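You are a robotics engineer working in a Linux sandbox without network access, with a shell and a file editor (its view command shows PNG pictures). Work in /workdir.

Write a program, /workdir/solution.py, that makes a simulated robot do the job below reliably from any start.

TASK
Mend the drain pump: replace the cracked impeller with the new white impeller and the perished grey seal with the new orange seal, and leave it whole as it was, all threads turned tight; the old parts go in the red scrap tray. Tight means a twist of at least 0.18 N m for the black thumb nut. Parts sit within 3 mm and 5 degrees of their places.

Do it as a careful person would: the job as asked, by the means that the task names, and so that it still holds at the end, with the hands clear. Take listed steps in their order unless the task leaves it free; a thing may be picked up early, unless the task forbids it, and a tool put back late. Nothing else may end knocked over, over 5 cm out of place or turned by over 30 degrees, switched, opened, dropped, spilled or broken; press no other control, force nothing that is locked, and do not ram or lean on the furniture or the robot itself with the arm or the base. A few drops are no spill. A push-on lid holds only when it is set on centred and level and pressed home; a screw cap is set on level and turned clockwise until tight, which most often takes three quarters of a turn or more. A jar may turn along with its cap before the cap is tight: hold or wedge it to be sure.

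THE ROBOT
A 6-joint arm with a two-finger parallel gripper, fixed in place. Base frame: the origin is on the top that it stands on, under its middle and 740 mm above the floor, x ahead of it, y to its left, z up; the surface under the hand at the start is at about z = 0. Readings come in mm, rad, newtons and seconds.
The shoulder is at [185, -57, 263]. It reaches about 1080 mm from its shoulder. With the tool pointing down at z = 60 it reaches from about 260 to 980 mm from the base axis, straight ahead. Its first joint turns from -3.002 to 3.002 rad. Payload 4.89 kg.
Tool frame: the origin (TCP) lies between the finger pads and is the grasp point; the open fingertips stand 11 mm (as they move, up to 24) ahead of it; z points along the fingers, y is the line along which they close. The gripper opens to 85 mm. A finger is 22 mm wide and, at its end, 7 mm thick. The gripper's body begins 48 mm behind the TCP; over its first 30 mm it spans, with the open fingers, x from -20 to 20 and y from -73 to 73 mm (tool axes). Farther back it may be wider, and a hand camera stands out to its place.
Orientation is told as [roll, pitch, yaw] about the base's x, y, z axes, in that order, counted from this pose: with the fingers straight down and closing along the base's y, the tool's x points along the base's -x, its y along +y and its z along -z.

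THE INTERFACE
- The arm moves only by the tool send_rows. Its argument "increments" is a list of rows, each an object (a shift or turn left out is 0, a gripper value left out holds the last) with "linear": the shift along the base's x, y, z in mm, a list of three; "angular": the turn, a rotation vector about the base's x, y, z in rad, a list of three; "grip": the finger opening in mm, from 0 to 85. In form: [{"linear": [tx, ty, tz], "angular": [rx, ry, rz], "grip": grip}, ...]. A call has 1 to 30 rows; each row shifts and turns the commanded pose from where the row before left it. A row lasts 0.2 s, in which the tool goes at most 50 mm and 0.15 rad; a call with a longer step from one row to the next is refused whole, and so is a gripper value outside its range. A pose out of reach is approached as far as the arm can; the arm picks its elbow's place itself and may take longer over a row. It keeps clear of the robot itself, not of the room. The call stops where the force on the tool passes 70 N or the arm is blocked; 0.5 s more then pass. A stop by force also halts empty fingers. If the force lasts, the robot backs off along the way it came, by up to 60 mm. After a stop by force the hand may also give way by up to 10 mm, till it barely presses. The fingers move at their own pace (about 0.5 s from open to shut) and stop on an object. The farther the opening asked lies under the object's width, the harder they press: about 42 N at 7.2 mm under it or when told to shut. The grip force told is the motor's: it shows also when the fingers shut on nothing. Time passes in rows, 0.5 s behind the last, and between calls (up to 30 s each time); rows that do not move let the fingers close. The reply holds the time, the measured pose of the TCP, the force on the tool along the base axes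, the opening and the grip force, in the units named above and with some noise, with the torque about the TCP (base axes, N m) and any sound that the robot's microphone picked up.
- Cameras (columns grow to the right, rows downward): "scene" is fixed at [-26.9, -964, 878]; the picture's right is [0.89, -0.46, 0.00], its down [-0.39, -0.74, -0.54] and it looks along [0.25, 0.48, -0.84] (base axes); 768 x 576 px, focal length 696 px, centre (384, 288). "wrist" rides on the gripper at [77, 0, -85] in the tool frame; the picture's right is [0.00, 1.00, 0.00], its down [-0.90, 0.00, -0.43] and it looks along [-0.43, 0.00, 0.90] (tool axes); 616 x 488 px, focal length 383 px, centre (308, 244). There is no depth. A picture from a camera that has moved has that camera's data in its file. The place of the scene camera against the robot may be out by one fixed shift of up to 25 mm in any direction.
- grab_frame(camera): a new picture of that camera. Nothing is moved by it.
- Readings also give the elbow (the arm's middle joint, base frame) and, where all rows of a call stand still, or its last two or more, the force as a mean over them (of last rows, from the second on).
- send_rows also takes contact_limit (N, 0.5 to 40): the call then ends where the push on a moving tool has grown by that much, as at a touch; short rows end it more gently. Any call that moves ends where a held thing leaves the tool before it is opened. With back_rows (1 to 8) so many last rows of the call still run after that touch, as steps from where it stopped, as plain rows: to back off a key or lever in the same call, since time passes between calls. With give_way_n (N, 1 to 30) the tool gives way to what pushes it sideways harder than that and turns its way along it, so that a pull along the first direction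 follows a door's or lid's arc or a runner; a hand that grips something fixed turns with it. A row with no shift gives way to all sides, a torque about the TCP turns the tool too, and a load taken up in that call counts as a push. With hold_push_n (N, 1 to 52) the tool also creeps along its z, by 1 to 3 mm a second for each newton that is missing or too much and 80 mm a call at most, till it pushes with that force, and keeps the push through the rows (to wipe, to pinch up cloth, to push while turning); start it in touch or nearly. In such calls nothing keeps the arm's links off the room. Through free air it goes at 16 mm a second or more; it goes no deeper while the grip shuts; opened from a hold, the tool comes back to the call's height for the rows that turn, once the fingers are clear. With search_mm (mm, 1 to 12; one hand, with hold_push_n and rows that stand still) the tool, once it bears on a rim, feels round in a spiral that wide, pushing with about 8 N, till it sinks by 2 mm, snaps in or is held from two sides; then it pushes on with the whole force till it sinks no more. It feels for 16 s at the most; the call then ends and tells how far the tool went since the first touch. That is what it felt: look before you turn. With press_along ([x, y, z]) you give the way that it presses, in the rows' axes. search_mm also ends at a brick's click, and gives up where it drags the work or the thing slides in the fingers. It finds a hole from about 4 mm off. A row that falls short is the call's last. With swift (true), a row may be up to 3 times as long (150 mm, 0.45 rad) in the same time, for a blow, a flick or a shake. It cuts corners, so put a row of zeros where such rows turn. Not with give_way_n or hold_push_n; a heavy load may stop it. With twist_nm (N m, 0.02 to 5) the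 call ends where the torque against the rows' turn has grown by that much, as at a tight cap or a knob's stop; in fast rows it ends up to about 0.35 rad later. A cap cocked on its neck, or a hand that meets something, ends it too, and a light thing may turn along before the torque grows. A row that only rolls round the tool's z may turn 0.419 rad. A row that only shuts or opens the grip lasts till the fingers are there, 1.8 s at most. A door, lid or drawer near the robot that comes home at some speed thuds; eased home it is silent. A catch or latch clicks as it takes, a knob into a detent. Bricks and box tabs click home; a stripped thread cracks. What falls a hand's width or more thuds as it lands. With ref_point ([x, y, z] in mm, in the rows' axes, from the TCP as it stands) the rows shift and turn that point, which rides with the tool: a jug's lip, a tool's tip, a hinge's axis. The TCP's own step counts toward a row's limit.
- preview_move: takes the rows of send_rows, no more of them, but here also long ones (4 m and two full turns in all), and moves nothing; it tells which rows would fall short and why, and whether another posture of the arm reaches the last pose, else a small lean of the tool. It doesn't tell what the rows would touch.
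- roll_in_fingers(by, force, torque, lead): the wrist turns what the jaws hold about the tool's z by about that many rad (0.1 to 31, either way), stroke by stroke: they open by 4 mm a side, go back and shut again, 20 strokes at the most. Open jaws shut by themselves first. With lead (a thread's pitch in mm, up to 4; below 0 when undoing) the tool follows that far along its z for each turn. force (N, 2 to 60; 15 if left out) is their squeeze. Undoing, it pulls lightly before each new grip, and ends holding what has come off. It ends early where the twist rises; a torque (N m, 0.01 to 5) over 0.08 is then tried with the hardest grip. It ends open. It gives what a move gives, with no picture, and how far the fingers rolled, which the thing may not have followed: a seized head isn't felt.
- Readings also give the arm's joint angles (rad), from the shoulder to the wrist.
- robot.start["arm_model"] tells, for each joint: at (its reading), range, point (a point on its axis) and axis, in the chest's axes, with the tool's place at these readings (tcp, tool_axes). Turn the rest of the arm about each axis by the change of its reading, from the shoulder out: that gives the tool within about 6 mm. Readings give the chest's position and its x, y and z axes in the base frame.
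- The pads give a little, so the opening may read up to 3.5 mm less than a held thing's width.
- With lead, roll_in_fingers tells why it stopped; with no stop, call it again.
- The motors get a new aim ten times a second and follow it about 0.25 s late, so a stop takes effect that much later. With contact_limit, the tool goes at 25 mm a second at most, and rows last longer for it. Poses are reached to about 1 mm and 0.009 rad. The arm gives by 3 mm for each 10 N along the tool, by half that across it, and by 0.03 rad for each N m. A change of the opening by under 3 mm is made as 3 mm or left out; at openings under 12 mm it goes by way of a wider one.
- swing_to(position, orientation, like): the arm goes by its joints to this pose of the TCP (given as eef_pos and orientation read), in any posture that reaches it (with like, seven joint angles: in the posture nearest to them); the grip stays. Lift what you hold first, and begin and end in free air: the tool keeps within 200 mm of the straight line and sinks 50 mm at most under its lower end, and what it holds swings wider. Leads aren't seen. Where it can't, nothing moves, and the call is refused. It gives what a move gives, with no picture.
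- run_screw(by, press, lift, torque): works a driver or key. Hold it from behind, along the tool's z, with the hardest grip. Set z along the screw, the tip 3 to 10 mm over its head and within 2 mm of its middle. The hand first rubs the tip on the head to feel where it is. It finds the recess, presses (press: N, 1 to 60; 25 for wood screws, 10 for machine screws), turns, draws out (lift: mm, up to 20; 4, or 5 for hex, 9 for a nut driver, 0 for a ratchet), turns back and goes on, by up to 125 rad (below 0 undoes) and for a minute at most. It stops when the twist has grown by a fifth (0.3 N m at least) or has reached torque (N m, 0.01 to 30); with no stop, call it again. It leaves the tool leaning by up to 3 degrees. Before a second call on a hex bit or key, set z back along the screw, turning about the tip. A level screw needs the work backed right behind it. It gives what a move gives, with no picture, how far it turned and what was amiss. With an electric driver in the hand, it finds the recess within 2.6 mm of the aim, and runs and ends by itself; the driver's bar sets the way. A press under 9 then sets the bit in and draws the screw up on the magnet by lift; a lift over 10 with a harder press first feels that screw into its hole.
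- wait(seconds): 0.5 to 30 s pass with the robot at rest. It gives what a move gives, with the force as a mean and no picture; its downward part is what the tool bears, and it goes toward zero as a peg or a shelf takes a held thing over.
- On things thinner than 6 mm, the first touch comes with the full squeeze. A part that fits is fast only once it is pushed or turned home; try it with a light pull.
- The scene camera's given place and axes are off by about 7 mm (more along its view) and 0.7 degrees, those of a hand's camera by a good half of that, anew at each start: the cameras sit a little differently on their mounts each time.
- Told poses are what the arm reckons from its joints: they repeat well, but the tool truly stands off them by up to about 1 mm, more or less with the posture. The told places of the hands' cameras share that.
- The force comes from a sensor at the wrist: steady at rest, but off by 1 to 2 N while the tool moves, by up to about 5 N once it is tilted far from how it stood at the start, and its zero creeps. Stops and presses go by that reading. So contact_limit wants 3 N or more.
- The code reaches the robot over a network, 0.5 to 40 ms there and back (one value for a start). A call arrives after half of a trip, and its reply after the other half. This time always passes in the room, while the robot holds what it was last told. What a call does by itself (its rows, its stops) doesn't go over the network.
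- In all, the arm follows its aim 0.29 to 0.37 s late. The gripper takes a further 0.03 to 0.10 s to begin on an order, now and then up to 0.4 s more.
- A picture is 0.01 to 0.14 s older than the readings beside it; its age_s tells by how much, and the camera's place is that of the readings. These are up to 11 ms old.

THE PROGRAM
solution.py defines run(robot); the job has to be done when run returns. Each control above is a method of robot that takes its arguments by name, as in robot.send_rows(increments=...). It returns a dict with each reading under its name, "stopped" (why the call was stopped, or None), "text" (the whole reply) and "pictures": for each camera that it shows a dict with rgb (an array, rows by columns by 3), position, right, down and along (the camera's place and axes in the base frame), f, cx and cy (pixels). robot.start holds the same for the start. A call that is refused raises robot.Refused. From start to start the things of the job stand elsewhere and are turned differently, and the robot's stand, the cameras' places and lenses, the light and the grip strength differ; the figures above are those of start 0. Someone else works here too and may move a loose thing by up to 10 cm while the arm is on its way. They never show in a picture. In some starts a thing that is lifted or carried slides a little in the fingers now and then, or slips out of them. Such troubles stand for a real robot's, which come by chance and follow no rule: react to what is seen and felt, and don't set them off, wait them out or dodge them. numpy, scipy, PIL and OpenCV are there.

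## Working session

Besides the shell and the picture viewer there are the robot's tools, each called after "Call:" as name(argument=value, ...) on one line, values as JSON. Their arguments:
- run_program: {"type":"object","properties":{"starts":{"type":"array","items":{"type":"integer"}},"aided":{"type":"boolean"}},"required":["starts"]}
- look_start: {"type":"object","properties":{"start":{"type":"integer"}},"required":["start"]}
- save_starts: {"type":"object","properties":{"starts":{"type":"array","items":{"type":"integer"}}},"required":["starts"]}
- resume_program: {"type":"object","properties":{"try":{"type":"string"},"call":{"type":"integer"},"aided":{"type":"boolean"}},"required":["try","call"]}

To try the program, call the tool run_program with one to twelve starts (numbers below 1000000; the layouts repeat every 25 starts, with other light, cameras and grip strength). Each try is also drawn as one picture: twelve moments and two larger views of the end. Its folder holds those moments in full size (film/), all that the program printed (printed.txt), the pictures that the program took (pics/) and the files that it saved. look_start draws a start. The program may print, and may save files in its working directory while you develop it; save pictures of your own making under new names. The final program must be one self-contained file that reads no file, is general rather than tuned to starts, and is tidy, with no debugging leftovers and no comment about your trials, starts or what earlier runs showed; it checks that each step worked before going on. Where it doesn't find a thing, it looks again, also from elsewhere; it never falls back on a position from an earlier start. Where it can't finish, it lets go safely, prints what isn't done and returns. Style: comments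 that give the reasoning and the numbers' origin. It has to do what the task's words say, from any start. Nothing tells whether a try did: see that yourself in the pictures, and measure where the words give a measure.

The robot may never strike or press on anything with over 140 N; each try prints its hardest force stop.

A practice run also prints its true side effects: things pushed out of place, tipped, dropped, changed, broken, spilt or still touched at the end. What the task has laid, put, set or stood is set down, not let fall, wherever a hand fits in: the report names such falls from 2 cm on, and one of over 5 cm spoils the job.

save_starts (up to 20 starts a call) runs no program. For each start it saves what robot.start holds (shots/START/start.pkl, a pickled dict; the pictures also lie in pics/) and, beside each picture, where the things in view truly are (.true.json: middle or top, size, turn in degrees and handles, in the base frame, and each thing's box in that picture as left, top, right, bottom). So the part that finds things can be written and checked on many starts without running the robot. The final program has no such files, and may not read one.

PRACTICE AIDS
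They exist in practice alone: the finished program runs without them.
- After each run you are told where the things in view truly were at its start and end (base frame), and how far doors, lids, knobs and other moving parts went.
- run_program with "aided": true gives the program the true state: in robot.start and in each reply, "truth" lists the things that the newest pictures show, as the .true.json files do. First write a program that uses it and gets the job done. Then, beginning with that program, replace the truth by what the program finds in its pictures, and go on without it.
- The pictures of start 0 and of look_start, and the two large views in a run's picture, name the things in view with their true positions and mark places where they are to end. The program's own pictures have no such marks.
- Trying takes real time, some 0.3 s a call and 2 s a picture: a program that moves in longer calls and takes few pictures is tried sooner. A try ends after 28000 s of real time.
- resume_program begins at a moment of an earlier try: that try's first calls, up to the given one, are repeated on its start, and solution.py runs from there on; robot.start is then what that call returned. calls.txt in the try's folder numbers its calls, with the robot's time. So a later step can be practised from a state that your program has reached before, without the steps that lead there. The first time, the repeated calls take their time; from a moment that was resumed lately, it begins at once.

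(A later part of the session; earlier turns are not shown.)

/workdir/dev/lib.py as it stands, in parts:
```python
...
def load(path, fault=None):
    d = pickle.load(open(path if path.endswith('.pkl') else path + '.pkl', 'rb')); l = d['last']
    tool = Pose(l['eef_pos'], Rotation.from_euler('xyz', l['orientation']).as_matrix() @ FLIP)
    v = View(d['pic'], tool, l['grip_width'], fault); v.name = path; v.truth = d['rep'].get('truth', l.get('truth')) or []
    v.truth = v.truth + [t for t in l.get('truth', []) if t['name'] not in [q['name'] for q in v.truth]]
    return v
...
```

```bash
cd /workdir; cat runs/038_start85/pics/401_wrist.json; for s in 79 80 82 85; do echo; echo == $s; python3 - <<E
import json,glob,numpy as np
for f in sorted(glob.glob('runs/038_start$s/pics/*wrist.json')):
    j=json.load(open(f)); n=int(f.split('/')[-1][:3])
    p=j.get('position') or j.get('position_mm')
    if n>150: print(n, np.round(p).astype(int).tolist(), end='; ')
E
done
```

```text
{"position": [108.0, -530.3, 162.1], "right": [0.0052, -1.0, -0.0067], "down": [-0.9005, -0.0076, 0.4348], "along": [-0.4349, 0.0037, -0.9005], "f": 382.7, "cx": 308.0, "cy": 244.0, "age_s": 0.027}
== 79
155 [306, 469, 244]; 162 [468, 366, 149]; 171 [465, 366, 160]; 175 [153, 451, 277]; 182 [153, 451, 238]; 190 [209, 552, 338]; 192 [149, 464, 299]; 194 [240, 402, 298]; 196 [299, 491, 339]; 201 [269, 485, 283]; 207 [271, 486, 249]; 214 [571, 538, 175]; 223 [577, 537, 185]; 228 [250, 406, 251]; 234 [251, 407, 211]; 241 [288, 559, 256]; 251 [289, 561, 171]; 255 [252, 405, 229]; 270 [251, 405, 229]; 277 [229, 396, 196]; 284 [301, 623, 247]; 293 [300, 624, 162]; 301 [153, 224, 160]; 307 [153, 223, 124]; 312 [229, 397, 213]; 324 [251, 407, 229]; 347 [340, 240, 167]; 353 [339, 241, 132]; 359 [252, 406, 241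]; 369 [251, 407, 251]; 372 [251, 406, 255]; 389 [556, 537, 196]; 395 [557, 538, 161]; 401 [297, 504, 291]; 421 [152, 450, 277]; 426 [91, 582, 158]; 430 [125, 691, 339]; 432 [86, 591, 298]; 434 [189, 552, 299]; 437 [226, 652, 338]; 441 [256, 691, 157]; 447 [256, 691, 123]; 452 [233, 456, 259]; 464 [260, 582, 267]; 514 [326, 310, 158]; 520 [327, 311, 123]; 526 [270, 356, 258]; 537 [306, 469, 266]; 586 [260, 580, 266]; 624 [306, 469, 266]; 657 [260, 582, 267]; 670 [153, 450, 276]; 
== 80
155 [267, -458, 242]; 162 [104, -498, 140]; 170 [103, -498, 150]; 175 [365, -398, 277]; 181 [365, -399, 236]; 192 [149, -617, 339]; 195 [166, -512, 298]; 197 [57, -494, 299]; 199 [41, -600, 338]; 204 [41, -536, 197]; 210 [40, -536, 162]; 217 [35, -684, 186]; 226 [34, -683, 197]; 230 [263, -362, 252]; 236 [262, -361, 211]; 243 [188, -653, 256]; 245 [188, -667, 255]; 254 [187, -665, 171]; 259 [262, -361, 228]; 271 [263, -362, 229]; 279 [285, -351, 198]; 285 [386, -578, 248]; 295 [386, -578, 162]; 300 [381, -216, 160]; 307 [382, -216, 124]; 312 [285, -352, 213]; 324 [263, -362, 229]; 347 [240, -206, 167]; 353 [240, -206, 133]; 358 [262, -361, 242]; 368 [264, -362, 251]; 371 [263, -363, 256]; 385 [35, -684, 197]; 392 [35, -682, 162]; 397 [226, -463, 291]; 416 [365, -398, 276]; 421 [471, -309, 159]; 427 [471, -308, 122]; 433 [285, -410, 258]; 444 [315, -557, 266]; 491 [177, -365, 150]; 498 [178, -365, 114]; 503 [240, -313, 259]; 510 [242, -313, 259]; 521 [268, -459, 266]; 567 [315, -557, 267]; 630 [266, -458, 267]; 660 [314, -557, 266]; 703 [365, -399, 276]; 
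== 82
161 [271, -464, 243]; 168 [40, -416, 139]; 177 [39, -415, 150]; 181 [217, -460, 277]; 188 [217, -460, 237]; 194 [-5, -632, 186]; 203 [-5, -632, 196]; 207 [271, -366, 251]; 214 [270, -367, 211]; 220 [253, -665, 256]; 230 [251, -665, 171]; 235 [271, -366, 229]; 247 [271, -366, 228]; 255 [295, -360, 198]; 261 [277, -600, 248]; 271 [278, -600, 163]; 276 [307, -204, 158]; 283 [307, -205, 123]; 288 [294, -360, 213]; 300 [271, -366, 228]; 323 [202, -466, 167]; 329 [202, -466, 131]; 335 [271, -366, 240]; 345 [271, -366, 251]; 348 [270, -366, 256]; 363 [148, -630, 196]; 369 [149, -631, 161]; 376 [114, -695, 340]; 378 [135, -590, 298]; 380 [27, -569, 299]; 382 [7, -675, 339]; 387 [-6, -634, 197]; 393 [-6, -633, 162]; 398 [217, -460, 291]; 416 [216, -460, 277]; 421 [310, -618, 158]; 427 [309, -618, 123]; 433 [284, -418, 258]; 444 [299, -569, 266]; 489 [112, -364, 150]; 496 [111, -364, 114]; 501 [258, -313, 258]; 508 [258, -314, 258]; 519 [271, -464, 266]; 563 [299, -568, 266]; 607 [271, -464, 266]; 641 [299, -570, 266]; 662 [217, -462, 276]; 
== 85
159 [216, -469, 243]; 166 [327, -659, 149]; 175 [326, -655, 161]; 179 [156, -450, 277]; 186 [156, -451, 236]; 225 [-44, -533, 187]; 233 [-45, -533, 197]; 238 [230, -371, 251]; 244 [230, -371, 210]; 250 [209, -654, 256]; 260 [210, -653, 170]; 265 [230, -372, 230]; 276 [230, -371, 229]; 284 [254, -370, 197]; 290 [239, -587, 248]; 300 [238, -588, 162]; 305 [346, -366, 158]; 312 [352, -361, 123]; 317 [254, -371, 213]; 329 [229, -373, 229]; 353 [333, -174, 167]; 359 [334, -172, 132]; 365 [232, -370, 242]; 374 [230, -372, 251]; 377 [231, -372, 257]; 394 [107, -531, 196]; 401 [108, -530, 162]; 407 [68, -599, 339]; 409 [100, -497, 300]; 411 [-5, -464, 299]; 413 [-36, -566, 339]; 416 [118, -610, 338]; 418 [120, -504, 299]; 420 [230, -506, 299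]; 422 [226, -613, 339]; 435 [82, -462, 172]; 437 [82, -462, 172]; 439 [82, -462, 172]; 441 [82, -462, 172]; 443 [82, -462, 172]; 448 [232, -447, 520]; 450 [232, -448, 520]; 452 [231, -448, 520]; 454 [232, -447, 520]; 469 [45, -529, 311]; 471 [45, -529, 310]; 473 [45, -529, 310]; 475 [45, -529, 310]; 477 [45, -529, 310]; 481 [231, -448, 519]; 483 [231, -449, 519]; 485 [232, -448, 519]; 487 [232, -448, 521]; 503 [106, -488, 160]; 509 [113, -494, 126]; 516 [64, -497, 187]; 527 [-16, -511, 338]; 529 [15, -409, 299]; 531 [120, -441, 299]; 533 [89, -543, 338]; 567 [-1, -385, 209]; 573 [-12, -385, 176]; 580 [56, -422, 210]; 594 [24, -424, 438]; 599 [50, -321, 299]; 604 [156, -349, 299]; 609 [128, -453, 339]; 656 [89, -489, 169]; 662 [84, -480, 134]; 669 [124, -390, 158]; 677 [134, -396, 166]; 733 [148, -339, 168]; 739 [139, -338, 134]; 749 [124, -407, 339]; 754 [159, -305, 300]; 759 [54, -272, 299]; 765 [22, -375, 338]; 770 [-82, -501, 339]; 775 [-60, -426, 305]; 780 [45, -444, 300]; 786 [29, -550, 334]; 788 [118, -600, 338]; 790 [141, -496, 298]; 792 [34, -472, 298]; 794 [12, -576, 340]; 800 [-47, -474, 340]; 805 [-18, -441, 332]; 810 [3, -383, 327]; 815 [49, -325, 328]; 817 [178, -454, 339]; 819 [167, -348, 298]; 821 [277, -338, 299]; 823 [287, -444, 340]; 826 [354, -234, 339]; 828 [315, -133, 299]; 830 [213, -174, 299]; 832 [252, -274, 340]; 837 [-116, -695, 339]; 842 [-88, -592, 298]; 847 [15, -631, 299]; 853 [-14, -732, 338]; 855 [328, -638, 339]; 857 [316, -532, 299]; 859 [206, -547, 298]; 861 [221, -652, 339]; 863 [56, -780, 339]; 865 [66, -672, 299]; 868 [176, -684, 298]; 870 [164, -790, 339]; 872 [492, -477, 340]; 874 [447, -380, 298]; 876 [347, -428, 299]; 878 [393, -524, 340]; 881 [380, -89, 339]; 883 [287, -38, 298]; 885 [340, 58, 300]; 887 [432, 6, 338]; 889 [560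, -204, 339]; 891 [481, -130, 299]; 893 [407, -212, 299]; 895 [487, -283, 339]; 897 [406, -764, 339]; 899 [371, -664, 299]; 901 [474, -628, 299]; 903 [508, -728, 339]; 
```

```bash
cd /workdir && md5sum solution.py && ls && ls src dev | head -120 && wc -l src/*.py solution.py
```

```text
76e5dea45009a320d25344cc4908bc79  solution.py
dev
pics
runs
shots
solution.py
src
start0
dev:
ba.py
base.py
brief.sh
build.sh
c1.py
drop_poses.pkl
drops.pkl
e1.py
e10.py
e11.py
e12.py
e2.py
e3.py
e4.py
e5.py
e6.py
e7.py
e8.py
e9.py
faults.pkl
h1.py
h2.py
key.sh
layouts.pkl
lib.py
mont.py
show.sh
src_018
src_019
src_024
src_027
src_038
t1.py
t10.py
t11.py
t12.py
t13.py
t14.py
t15.py
t16.py
t17.py
t18.py
t19.py
t2.py
t20.py
t21.py
t22.py
t23.py
t3.py
t4.py
t5.py
t6.py
t7.py
t8.py
t9.py
trace.py
tw.py
x0.py
x1.py
x2.py
x3.py
x4.py
x5.py

src:
a_head.py
b_fit.py
c_models.py
d_search.py
e_arm.py
f_cell.py
g_job.py
    99 src/a_head.py
   300 src/b_fit.py
    60 src/c_models.py
   308 src/d_search.py
   217 src/e_arm.py
   355 src/f_cell.py
   486 src/g_job.py
  1825 solution.py
  3650 total
```

```bash
cd /workdir && cat src/a_head.py && cat runs/038_start85/printed.txt | tail -40
```

```text
"""Mends the drain pump: a new impeller and a new seal go in, the old ones into the scrap tray.

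The thumb nuts and the chamber are taken off and set aside, the worn parts are laid in the tray, the
new ones are pressed home, and the chamber is put back the same way round and screwed down.

Things are found by drawing the edges of simple models onto the wrist camera's pictures; the camera
itself is first calibrated on the pump. A thing is looked at again just before it is touched, and
each step is checked by a picture, the fingers' width, a height or a force. After a mishap the
program finds out how things stand now, and goes on from there.

Units are mm, rad, N and N m; places are in the robot's base frame.
"""
import contextlib
import copy
import itertools
import math

import cv2
import numpy as np
from scipy.spatial.transform import Rotation

PI = math.pi
UP = np.array([0.0, 0.0, 1.0])
FLIP = np.diag([-1.0, 1.0, -1.0])  # the tool's axes at orientation [0, 0, 0]


def wrap(angle, period=2 * PI):
    return (angle + period / 2) % period - period / 2


def turn(vector):
    return Rotation.from_rotvec(vector).as_matrix()


def rotvec(axes):
    return Rotation.from_matrix(axes).as_rotvec()


def unit(v):
    return v / (np.linalg.norm(v, axis=-1, keepdims=True) + 1e-12)


class Pose:
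    """A place and three axes (the columns of R)."""

    def __init__(self, p, R=np.eye(3)):
        self.p, self.R = np.array(p, float), R

    def __call__(self, points):
        return np.asarray(points, float) @ self.R.T + self.p

    def __mul__(self, other):
        return Pose(self(other.p), self.R @ other.R)

    def inverse(self):
        return Pose(-self.R.T @ self.p, self.R.T)

    def moved(self, step):
        """Shifted by step[:3] and turned on the spot by step[3:], in the outer axes."""
        return Pose(self.p + step[:3], turn(step[3:]) @ self.R)

    def raised(self, dz):
        return Pose(self.p + dz * UP, self.R)

    def ahead(self, mm):
        """Shifted along its own z."""
        return Pose(self(mm * UP), self.R)

    def at_height(self, z):
        return self.raised(z - self.p[2])

    def angle_to(self, other):
        return np.linalg.norm(rotvec(other.R @ self.R.T))

    @property
    def yaw(self):
        return math.atan2(-self.R[0, 1], self.R[1, 1])

    @property
    def tilt(self):
        """A thing's angle from standing upright."""
        return math.acos(np.clip(self.R[2, 2], -1, 1))

    @property
    def lean(self):
        """The tool's angle from pointing straight down."""
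        return PI - self.tilt


ORIGIN = Pose([0, 0, 0])


def upright(xy, z, yaw=0.0):
    return Pose([xy[0], xy[1], z], turn(yaw * UP))


def hand(xy, z, yaw, pitch=0.0):
    """The tool pointing down, pitched about the line along which it closes."""
    return Pose([xy[0], xy[1], z], turn(yaw * UP) @ turn([0, pitch, 0]) @ FLIP)
Mishap: the fingers lost the chamber.
Mishap: the hand doesn't get to the chamber.
Mishap: the hand doesn't get to the chamber.
Mishap: the fingers lost the chamber.
Stopped: the chamber is nowhere to be seen. Not done: fit the chamber; fit the first thumb nut; fit the second thumb nut; tighten the nuts; check the pump.
```

```bash
cd /workdir && cat src/b_fit.py src/c_models.py
```

```text
class Shape:
    """A thing's visible edges, and the convex solids that make up its body."""

    def __init__(self):
        self.points = self.tangents = self.corners = self.normals = np.zeros((0, 3))
        self.levels, self.firsts = np.zeros(0), np.zeros(0, int)  # the solids' faces, and where each solid's begin
        self.rods = []

    def edge(self, points, tangents):
        self.points = np.vstack([self.points, points])
        self.tangents = np.vstack([self.tangents, np.broadcast_to(tangents, points.shape)])
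        return self

    def line(self, a, b):
        a, b = np.array(a, float), np.array(b, float)
        n = max(2, int(np.linalg.norm(b - a) / 3))
        return self.edge(a + np.outer(np.linspace(0, 1, n + 2)[1:-1], b - a), unit(b - a))

    def circle(self, radius, z, at=ORIGIN):
        out = compass(max(16, int(3 * radius)))
        return self.edge(at(radius * out + z * UP), np.cross(UP, out) @ at.R.T)

    def body(self, corners, normals, levels, firsts, at):
        self.firsts = np.r_[self.firsts, firsts + len(self.levels)]
        self.corners = np.vstack([self.corners, at(corners)])
        self.normals = np.vstack([self.normals, normals @ at.R.T])
        self.levels = np.r_[self.levels, levels + normals @ at.R.T @ at.p]
        return self

    def solid(self, outline, z0, z1, at=ORIGIN):
        flat = np.array([[c[0], c[1], 0.0] for c in outline])
        sides = unit(np.cross(np.roll(flat, -1, 0) - flat, UP))
        sides *= np.sign(sides[0] @ (flat[0] - flat.mean(0)))
        return self.body(np.vstack([flat + z0 * UP, flat + z1 * UP]), np.vstack([sides, UP, -UP]),
                         np.r_[np.sum(sides * flat, 1), z1, -z0], 0, at)

    def block(self, outline, z0, z1):
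        for z in (z0, z1):
            for a, b in zip(outline, outline[1:] + outline[:1]):
                self.line([*a, z], [*b, z])
        return self.solid(outline, z0, z1)

    def rod(self, radius, z0, z1, at=ORIGIN, rims=None):
        for z in (z0, z1) if rims is None else rims:
            self.circle(radius, z, at)
        self.rods = self.rods + [(radius, z0, z1, at)]
        return self.solid(radius * compass(24), z0, z1, at)

    def tube(self, inner, outer, z0, z1):
        self.rods = self.rods + [(outer, z0, z1, ORIGIN)]
        out = compass(24)
        for a, b in zip(out, np.roll(out, 1, 0)):
            self.solid([(inner + 0.3) * a, outer * a, outer * b, (inner + 0.3) * b], z0, z1)
        return self.circle(inner, z0).circle(inner, z1).circle(outer, z0).circle(outer, z1)

    def plus(self, other, at=ORIGIN):
        """A new shape: this one with another fixed to it."""
        both = copy.copy(self).edge(at(other.points), other.tangents @ at.R.T)
        both.rods = self.rods + [(r, z0, z1, at * own) for r, z0, z1, own in other.rods]
        return both.body(other.corners, other.normals, other.levels, other.firsts, at)

    def beyond(self, core):
        """A new shape with only the edges that were added to this core, at thrice as many points."""
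        rest, first = copy.copy(self), len(core.points)
        rest.points = np.vstack([self.points[first:] + along * self.tangents[first:] for along in (-1, 0, 1)])
        rest.tangents, rest.rods = np.tile(self.tangents[first:], (3, 1)), self.rods[len(core.rods):]
        return rest

    def edges_from(self, eye):
        """All edges, with the rods' outlines as an eye at this place sees them."""
        seen = Shape().edge(self.points, self.tangents)
        for radius, z0, z1, at in self.rods:
            x, y, _ = at.inverse()(eye)
            if math.hypot(x, y) > 2 * radius and z1 - z0 > 6:
                for side in (-1, 1):
                    angle = math.atan2(y, x) + side * math.acos(radius / math.hypot(x, y))
                    foot = radius * np.array([math.cos(angle), math.sin(angle), 0])
                    seen.line(at(foot + z0 * UP), at(foot + z1 * UP))
        return seen.points, seen.tangents

    def hides(self, points, eye):
        """Which points have one of the solids between them and the eye."""
        # Shrunk by 0.15 mm, so that a solid doesn't hide its own front edges.
        gap = self.levels - 0.15 - points @ self.normals.T
        rate = (eye - points) @ self.normals.T
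        t = gap / np.where(np.abs(rate) < 1e-9, 1e-9, rate)
        enter = np.maximum.reduceat(np.where(rate < 0, t, 0), self.firsts, 1)
        leave = np.minimum.reduceat(np.where(rate >= 0, t, 1), self.firsts, 1)
        return np.any(enter < leave, 1)

    def gaps(self, points):
        """About how far the points are from the body; below 0 inside it."""
        return np.maximum.reduceat(points @ self.normals.T - self.levels, self.firsts, 1).min(1)


def compass(n):
    angles = np.arange(n) * 2 * PI / n
    return np.stack([np.cos(angles), np.sin(angles), 0 * angles], 1)


def rectangle(x0, x1, y0, y1):
    return [(x0, y0), (x1, y0), (x1, y1), (x0, y1)]


def tip_ahead(opening):
    """How far the fingertips stand ahead of the TCP: they swing on links 57.5 mm long."""
    return math.sqrt(57.5 ** 2 - (37 - (85.4 - opening) / 2) ** 2) - 33


def fingers(opening):
    """The gripper in the tool's frame, 2 mm too large so that its edges aren't matched."""
    shape, tip = Shape(), tip_ahead(opening)
    for side in (-1, 1):
        pad = side * (opening / 2 - 2)
        shape.solid(rectangle(-13, 13, pad, pad + side * 12), tip - 40, tip + 2)
        shape.solid(rectangle(-15, 15, pad, pad + side * 21), tip - 50, tip - 16)
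        shape.solid(rectangle(-21, 21, pad, side * 75), tip - 80, tip - 36)
    return shape.solid(rectangle(-22, 22, -75, 75), -110, -46)


class View:
    """One picture, with the camera's place corrected by what calibration has found."""

    def __init__(self, picture, tool=None, opening=85.0, fault=None, gains=1.0):
        self.rgb = picture['rgb'].astype(np.float32)
        axes = np.array([picture['right'], picture['down'], picture['along']]).T
        self.told = Pose(picture['position'], Rotation.from_matrix(axes).as_matrix())
        self.f, self.centre = picture['f'], np.array([picture['cx'], picture['cy']]) - 0.5
        self.tool, self.gains = tool, gains
        self.fault = np.zeros(6) if fault is None else fault
        self.blockers = Shape() if tool is None else Shape().plus(fingers(opening), tool)
        # The power lifts the dark parts, so that black on grey still makes an edge.
        self.tone = cv2.GaussianBlur((self.rgb / 255) ** 0.7, (0, 0), 0.6)
        self.grain = {}

    def from_tool(self):
        """The same picture, with the tool's frame for its world."""
        view, back = copy.copy(self), self.tool.inverse()
        view.told, view.blockers = back * self.told, Shape().plus(self.blockers, back)
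        return view

    def behind(self, shape, pose=ORIGIN):
        """The same picture, knowing that this shape hides what lies behind it."""
        view = copy.copy(self)
        view.blockers = self.blockers.plus(shape, pose)
        return view

    def camera(self, fault=None):
        fault = self.fault if fault is None else fault
        return self.told * Pose(fault[:3], turn(fault[3:6]))

    def project(self, points, fault=None):
        local = self.camera(fault).inverse()(points)
        return self.centre + self.f * local[..., :2] / np.maximum(local[..., 2:], 1.0)

    def mask(self, colour):
        return colour(*tints(cv2.GaussianBlur(self.rgb * self.gains, (0, 0), 0.8))).astype(np.float32)

    def inside(self, pixels, margin=3):
        size = np.array(self.rgb.shape[1::-1])
        return np.all((pixels > margin) & (pixels < size - 1 - margin), -1)

    def outline(self, shape, pose, blocked=True):
        """The shape's edges in view: points in its own frame, pixels and normals there."""
        eye = self.camera().p
        points, tangents = shape.edges_from(pose.inverse()(eye))
        pixels = self.project(pose(points))
        ahead = self.project(pose(points + 0.5 * tangents)) - pixels
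        length = np.linalg.norm(ahead, axis=1)
        keep = self.inside(pixels) & (length > 0.25 * length.max()) & ~shape.hides(points, pose.inverse()(eye))
        if blocked:
            keep[keep] = ~self.blockers.hides(pose(points[keep]), eye)
        return points[keep], pixels[keep], unit(ahead[keep])[:, ::-1] * [1, -1]

    def nearest_edges(self, pixels, normals, reach):
        """Along each normal, the offset in pixels and the strength of the likeliest edge."""
        steps = np.arange(-reach - 1, reach + 1.1, 0.5)
        profile = 0
        for aside in (-1.2, 0, 1.2):
            spots = (pixels + aside * normals[:, ::-1] * [1, -1])[:, None] + normals[:, None] * steps[:, None]
            profile = profile + sample(self.tone, spots) / 3
        slope = np.linalg.norm(profile[:, 2:] - profile[:, :-2], axis=2)
        left, middle, right = slope[:, :-2], slope[:, 1:-1], slope[:, 2:]
        merit = np.where((middle >= left) & (middle > right), np.sqrt(middle), 0) * np.exp(-(steps[2:-2] / reach) ** 2)
        pick = np.arange(len(pixels)), merit.argmax(1)
        bend = np.minimum(left[pick] - 2 * middle[pick] + right[pick], -1e-6)
        offsets = steps[2:-2][pick[1]] + np.clip(0.25 * (left[pick] - right[pick]) / bend, -0.25, 0.25)
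        return offsets, np.where(merit[pick] > 0, middle[pick], 0)

    def edge_field(self, blur):
        """Edge strength by direction (as the doubled angle), spread over some pixels."""
        if blur not in self.grain:
            gx, gy = (cv2.Sobel(self.tone, cv2.CV_32F, *d) / 8 for d in ((1, 0), (0, 1)))
            field = np.dstack([(gx * gx - gy * gy).sum(2), (2 * gx * gy).sum(2)])
            field /= np.linalg.norm(field, axis=2, keepdims=True) + CLEAR_EDGE ** 2
            self.grain[blur] = cv2.GaussianBlur(field, (0, 0), blur)
        return self.grain[blur]


CLEAR_EDGE = 0.025  # step in tone per pixel; the cameras' grain stays under half of it


def sample(image, pixels):
    pixels = pixels.astype(np.float32)
    return cv2.remap(image, pixels[..., 0], pixels[..., 1], cv2.INTER_LINEAR)


def slide(view, shape, pose, span, turns=(0.0,)):
    """The best match when the shape is slid over its plane by up to span and turned."""
    scale = view.f / np.linalg.norm(view.camera().p - pose.p)
    step = max(1.5 / scale, span / 14)
    field = view.edge_field(round(max(1.0, 0.6 * step * scale), 1))
    shifts = np.arange(-math.ceil(span / step), math.ceil(span / step) + 1) * step
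    shifts = np.array([[x, y, 0] for x in shifts for y in shifts])
    best = (-1.0, pose)
    for angle in turns:
        turned = pose.moved([0, 0, 0, 0, 0, angle])
        points, _, normals = view.outline(shape, turned)
        if len(points) < 12:
            continue
        every = max(1, len(points) // 200)
        points, (nx, ny) = points[::every], normals[::every].T
        seen = sample(field, view.project(turned(points) + shifts[:, None]))
        scores = (seen[..., 0] * (nx * nx - ny * ny) + seen[..., 1] * 2 * nx * ny).mean(1)
        if scores.max() > best[0]:
            best = (scores.max(), Pose(turned.p + shifts[scores.argmax()], turned.R))
    return best


def solve(matches, pose, freedom, fault, trust):
    """Robust least squares of edge offsets over the pose and the camera's fault.

    freedom and trust hold how far each of their numbers may be expected to go; 0 fixes it.
    """
    spread = np.r_[freedom, trust]
    free = np.flatnonzero(spread)

    def offsets(x):
        moved = pose.moved(x[:6])
        return np.concatenate([np.sum((view.project(moved(points), fault + x[6:]) - pixels) * normals, 1)
                               for view, points, pixels, normals, _ in matches])

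    strength = np.concatenate([m[4] for m in matches])
    x = np.zeros(len(spread))
    first = offsets(x)
    slopes = np.stack([(offsets(1e-3 * spread[i] * np.eye(len(x))[i]) - first) / 1e-3 for i in free], 1)
    known = (np.r_[np.zeros(6), fault] / np.where(spread > 0, spread, 1))[free]
    step = np.zeros(len(free))
    for _ in range(8):
        left = first + slopes @ step
        width = max(0.35, 1.5 * np.median(np.abs(left[strength > 0.3])) if strength.max() > 0.3 else 1)
        weights = strength / (1 + (left / width) ** 2) / width ** 2
        step = -np.linalg.solve(slopes.T * weights @ slopes + np.eye(len(free)), slopes.T * weights @ first + known)
    x[free] = step * spread[free]
    return pose.moved(x[:6]), fault + x[6:]


def match(view, shape, pose, reach):
    points, pixels, normals = view.outline(shape, pose)
    if len(points) == 0:
        return view, points, pixels, normals, np.zeros(0)
    offsets, strength = view.nearest_edges(pixels, normals, reach)
    return view, points, pixels + normals * offsets[:, None], normals, strength ** 2 / (strength ** 2 + CLEAR_EDGE ** 2)


ON_TOP = (5, 5, 0, 0, 0, 0.1)  # a thing on a level top can only slide and turn
NO_FAULT = np.zeros(6)


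def fit(views, shape, pose, freedom=ON_TOP, trust=NO_FAULT, reaches=(4, 3, 2, 2, 1.5)):
    """Draws the shape onto the pictures' edges. Gives the pose and the share of edges met."""
    fault = views[0].fault
    for reach in reaches:
        matches = [match(view, shape, pose, reach) for view in views]
        if sum(len(m[1]) for m in matches) < 12:
            return pose, 0.0
        pose, fault = solve(matches, pose, freedom, fault, trust)
        for view in views:
            view.fault = fault
    return pose, float(np.mean([agreement(view, shape, pose) for view in views]))


def edges_met(view, shape, pose):
    """Which of the shape's edge points the picture shows within a pixel."""
    points, pixels, normals = view.outline(shape, pose)
    if len(points) < 12:
        return np.zeros(1, bool)
    offsets, strength = view.nearest_edges(pixels, normals, 2)
    return (np.abs(offsets) < 1) & (strength > 0.7 * CLEAR_EDGE)


def agreement(view, shape, pose):
    return float(edges_met(view, shape, pose).mean())


def evidence(views, shape, pose):
    """The edges met beyond the half that chance may give, so that a hidden shape proves nothing."""
    return sum(np.sum(edges_met(view, shape, pose) - 0.5) for view in views) / len(shape.points)


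# The things as measured in the wrist camera's pictures, in mm. Each has its origin in the middle
# of its underside, save the motor, whose heights count from the table. The studs lie along the
# pump's x, the outlet points along its -y.
BOARD, FLANGE, BOSS, SHAFT, EAR, STUD_TOP, STUD_X = 9.0, 75.0, 85.0, 104.0, 117.0, 131.0, 54.0
IMPELLER_SEAT, TRAY_FLOOR, LEAFLET = 88.0, 4.0, 270.0
THREAD = 6.0  # a nut rises by this much before its thread lets go
LEAD = 1.0  # and by this much in one turn

# What is round in the chamber and in an impeller; the search begins with that.
POT = Shape().rod(33.1, 0, 39.8).rod(15.1, 42, 69.8, rims=[69.8]).circle(12.2, 69.8)
HUB = Shape().rod(19.1, 0, 1.8).rod(7.55, 1.8, 22.7, rims=[22.7]).circle(6.3, 24.7)
NUT = Shape().rod(13.55, 7.3, 16.6).rod(8.35, 0.3, 7.3, rims=[0.3]).circle(3.1, 0).circle(3.1, 18)
SEAL = Shape().tube(23.3, 27.85, 1.6, 11.4)


def make_motor():
    shape = Shape().block(rectangle(-84.9, 84.9, -59.8, 59.8), BOARD, 23)
    half = [(68, -14), (68, 14), (22, 40), (-22, 40)]
    shape.block(half + [(-x, -y) for x, y in half], 70, 73.8)
    shape.solid(rectangle(-28, 28, -53, -20), 25, 62).solid(rectangle(-33, 33, -25, 25), 21, 70)
    shape.rod(22.7, FLANGE, 84.8, rims=[84.8]).solid(3 * compass(6), BOSS, SHAFT)
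    for x in (-STUD_X, STUD_X):
        shape.rod(2.8, FLANGE, 129.5, Pose([x, 0, 0]), rims=[129.5])
    return shape


def make_chamber():
    shape = Shape().plus(POT)
    for side in (-1, 1):
        ear = [(side * 34, -12), (side * 66.2, -12), (side * 66.2, 12), (side * 34, 12)]
        shape.solid(ear, 35, 41.8).circle(4.1, 41.8, Pose([side * STUD_X, 0, 0]))
        for z in (35, 41.8):
            for a, b in zip(ear, ear[1:]):
                shape.line([*a, z], [*b, z])
    outlet = Pose([0, 0, 24.8], turn([PI / 2, 0, 0]))
    return shape.rod(10.1, 33, 54, outlet, rims=[]).solid(11 * compass(24), 54, 59, outlet).circle(9.7, 60.1, outlet)


def make_impeller():
    shape, vane = HUB, Shape().solid(rectangle(7, 18.7, -1.2, 1.2), 2, 12.4)
    for y in (-1.2, 1.2):
        vane.line([7.5, y, 12.4], [18.7, y, 12.4]).line([18.7, y, 2.6], [18.7, y, 12.4])
    for k in range(4):
        shape = shape.plus(vane, upright((0, 0), 0, k * PI / 2))
    return shape


def make_tray():
    shape = Shape().solid(rectangle(-72, 72, -57, 57), 0, TRAY_FLOOR)
    for k, (along, out) in enumerate([(75, 60), (60, 75)] * 2):
        wall = Shape().solid(rectangle(-along, along, out - 2.4, out), 0, 27.1)
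        for y in (out - 2.4, out):
            wall.line([13 - along, y, 27.1], [along - 13, y, 27.1])  # the corners are rounded
        shape = shape.plus(wall, upright((0, 0), 0, k * PI / 2))
    return shape


MOTOR, CHAMBER, IMPELLER, TRAY = make_motor(), make_chamber(), make_impeller(), make_tray()
```

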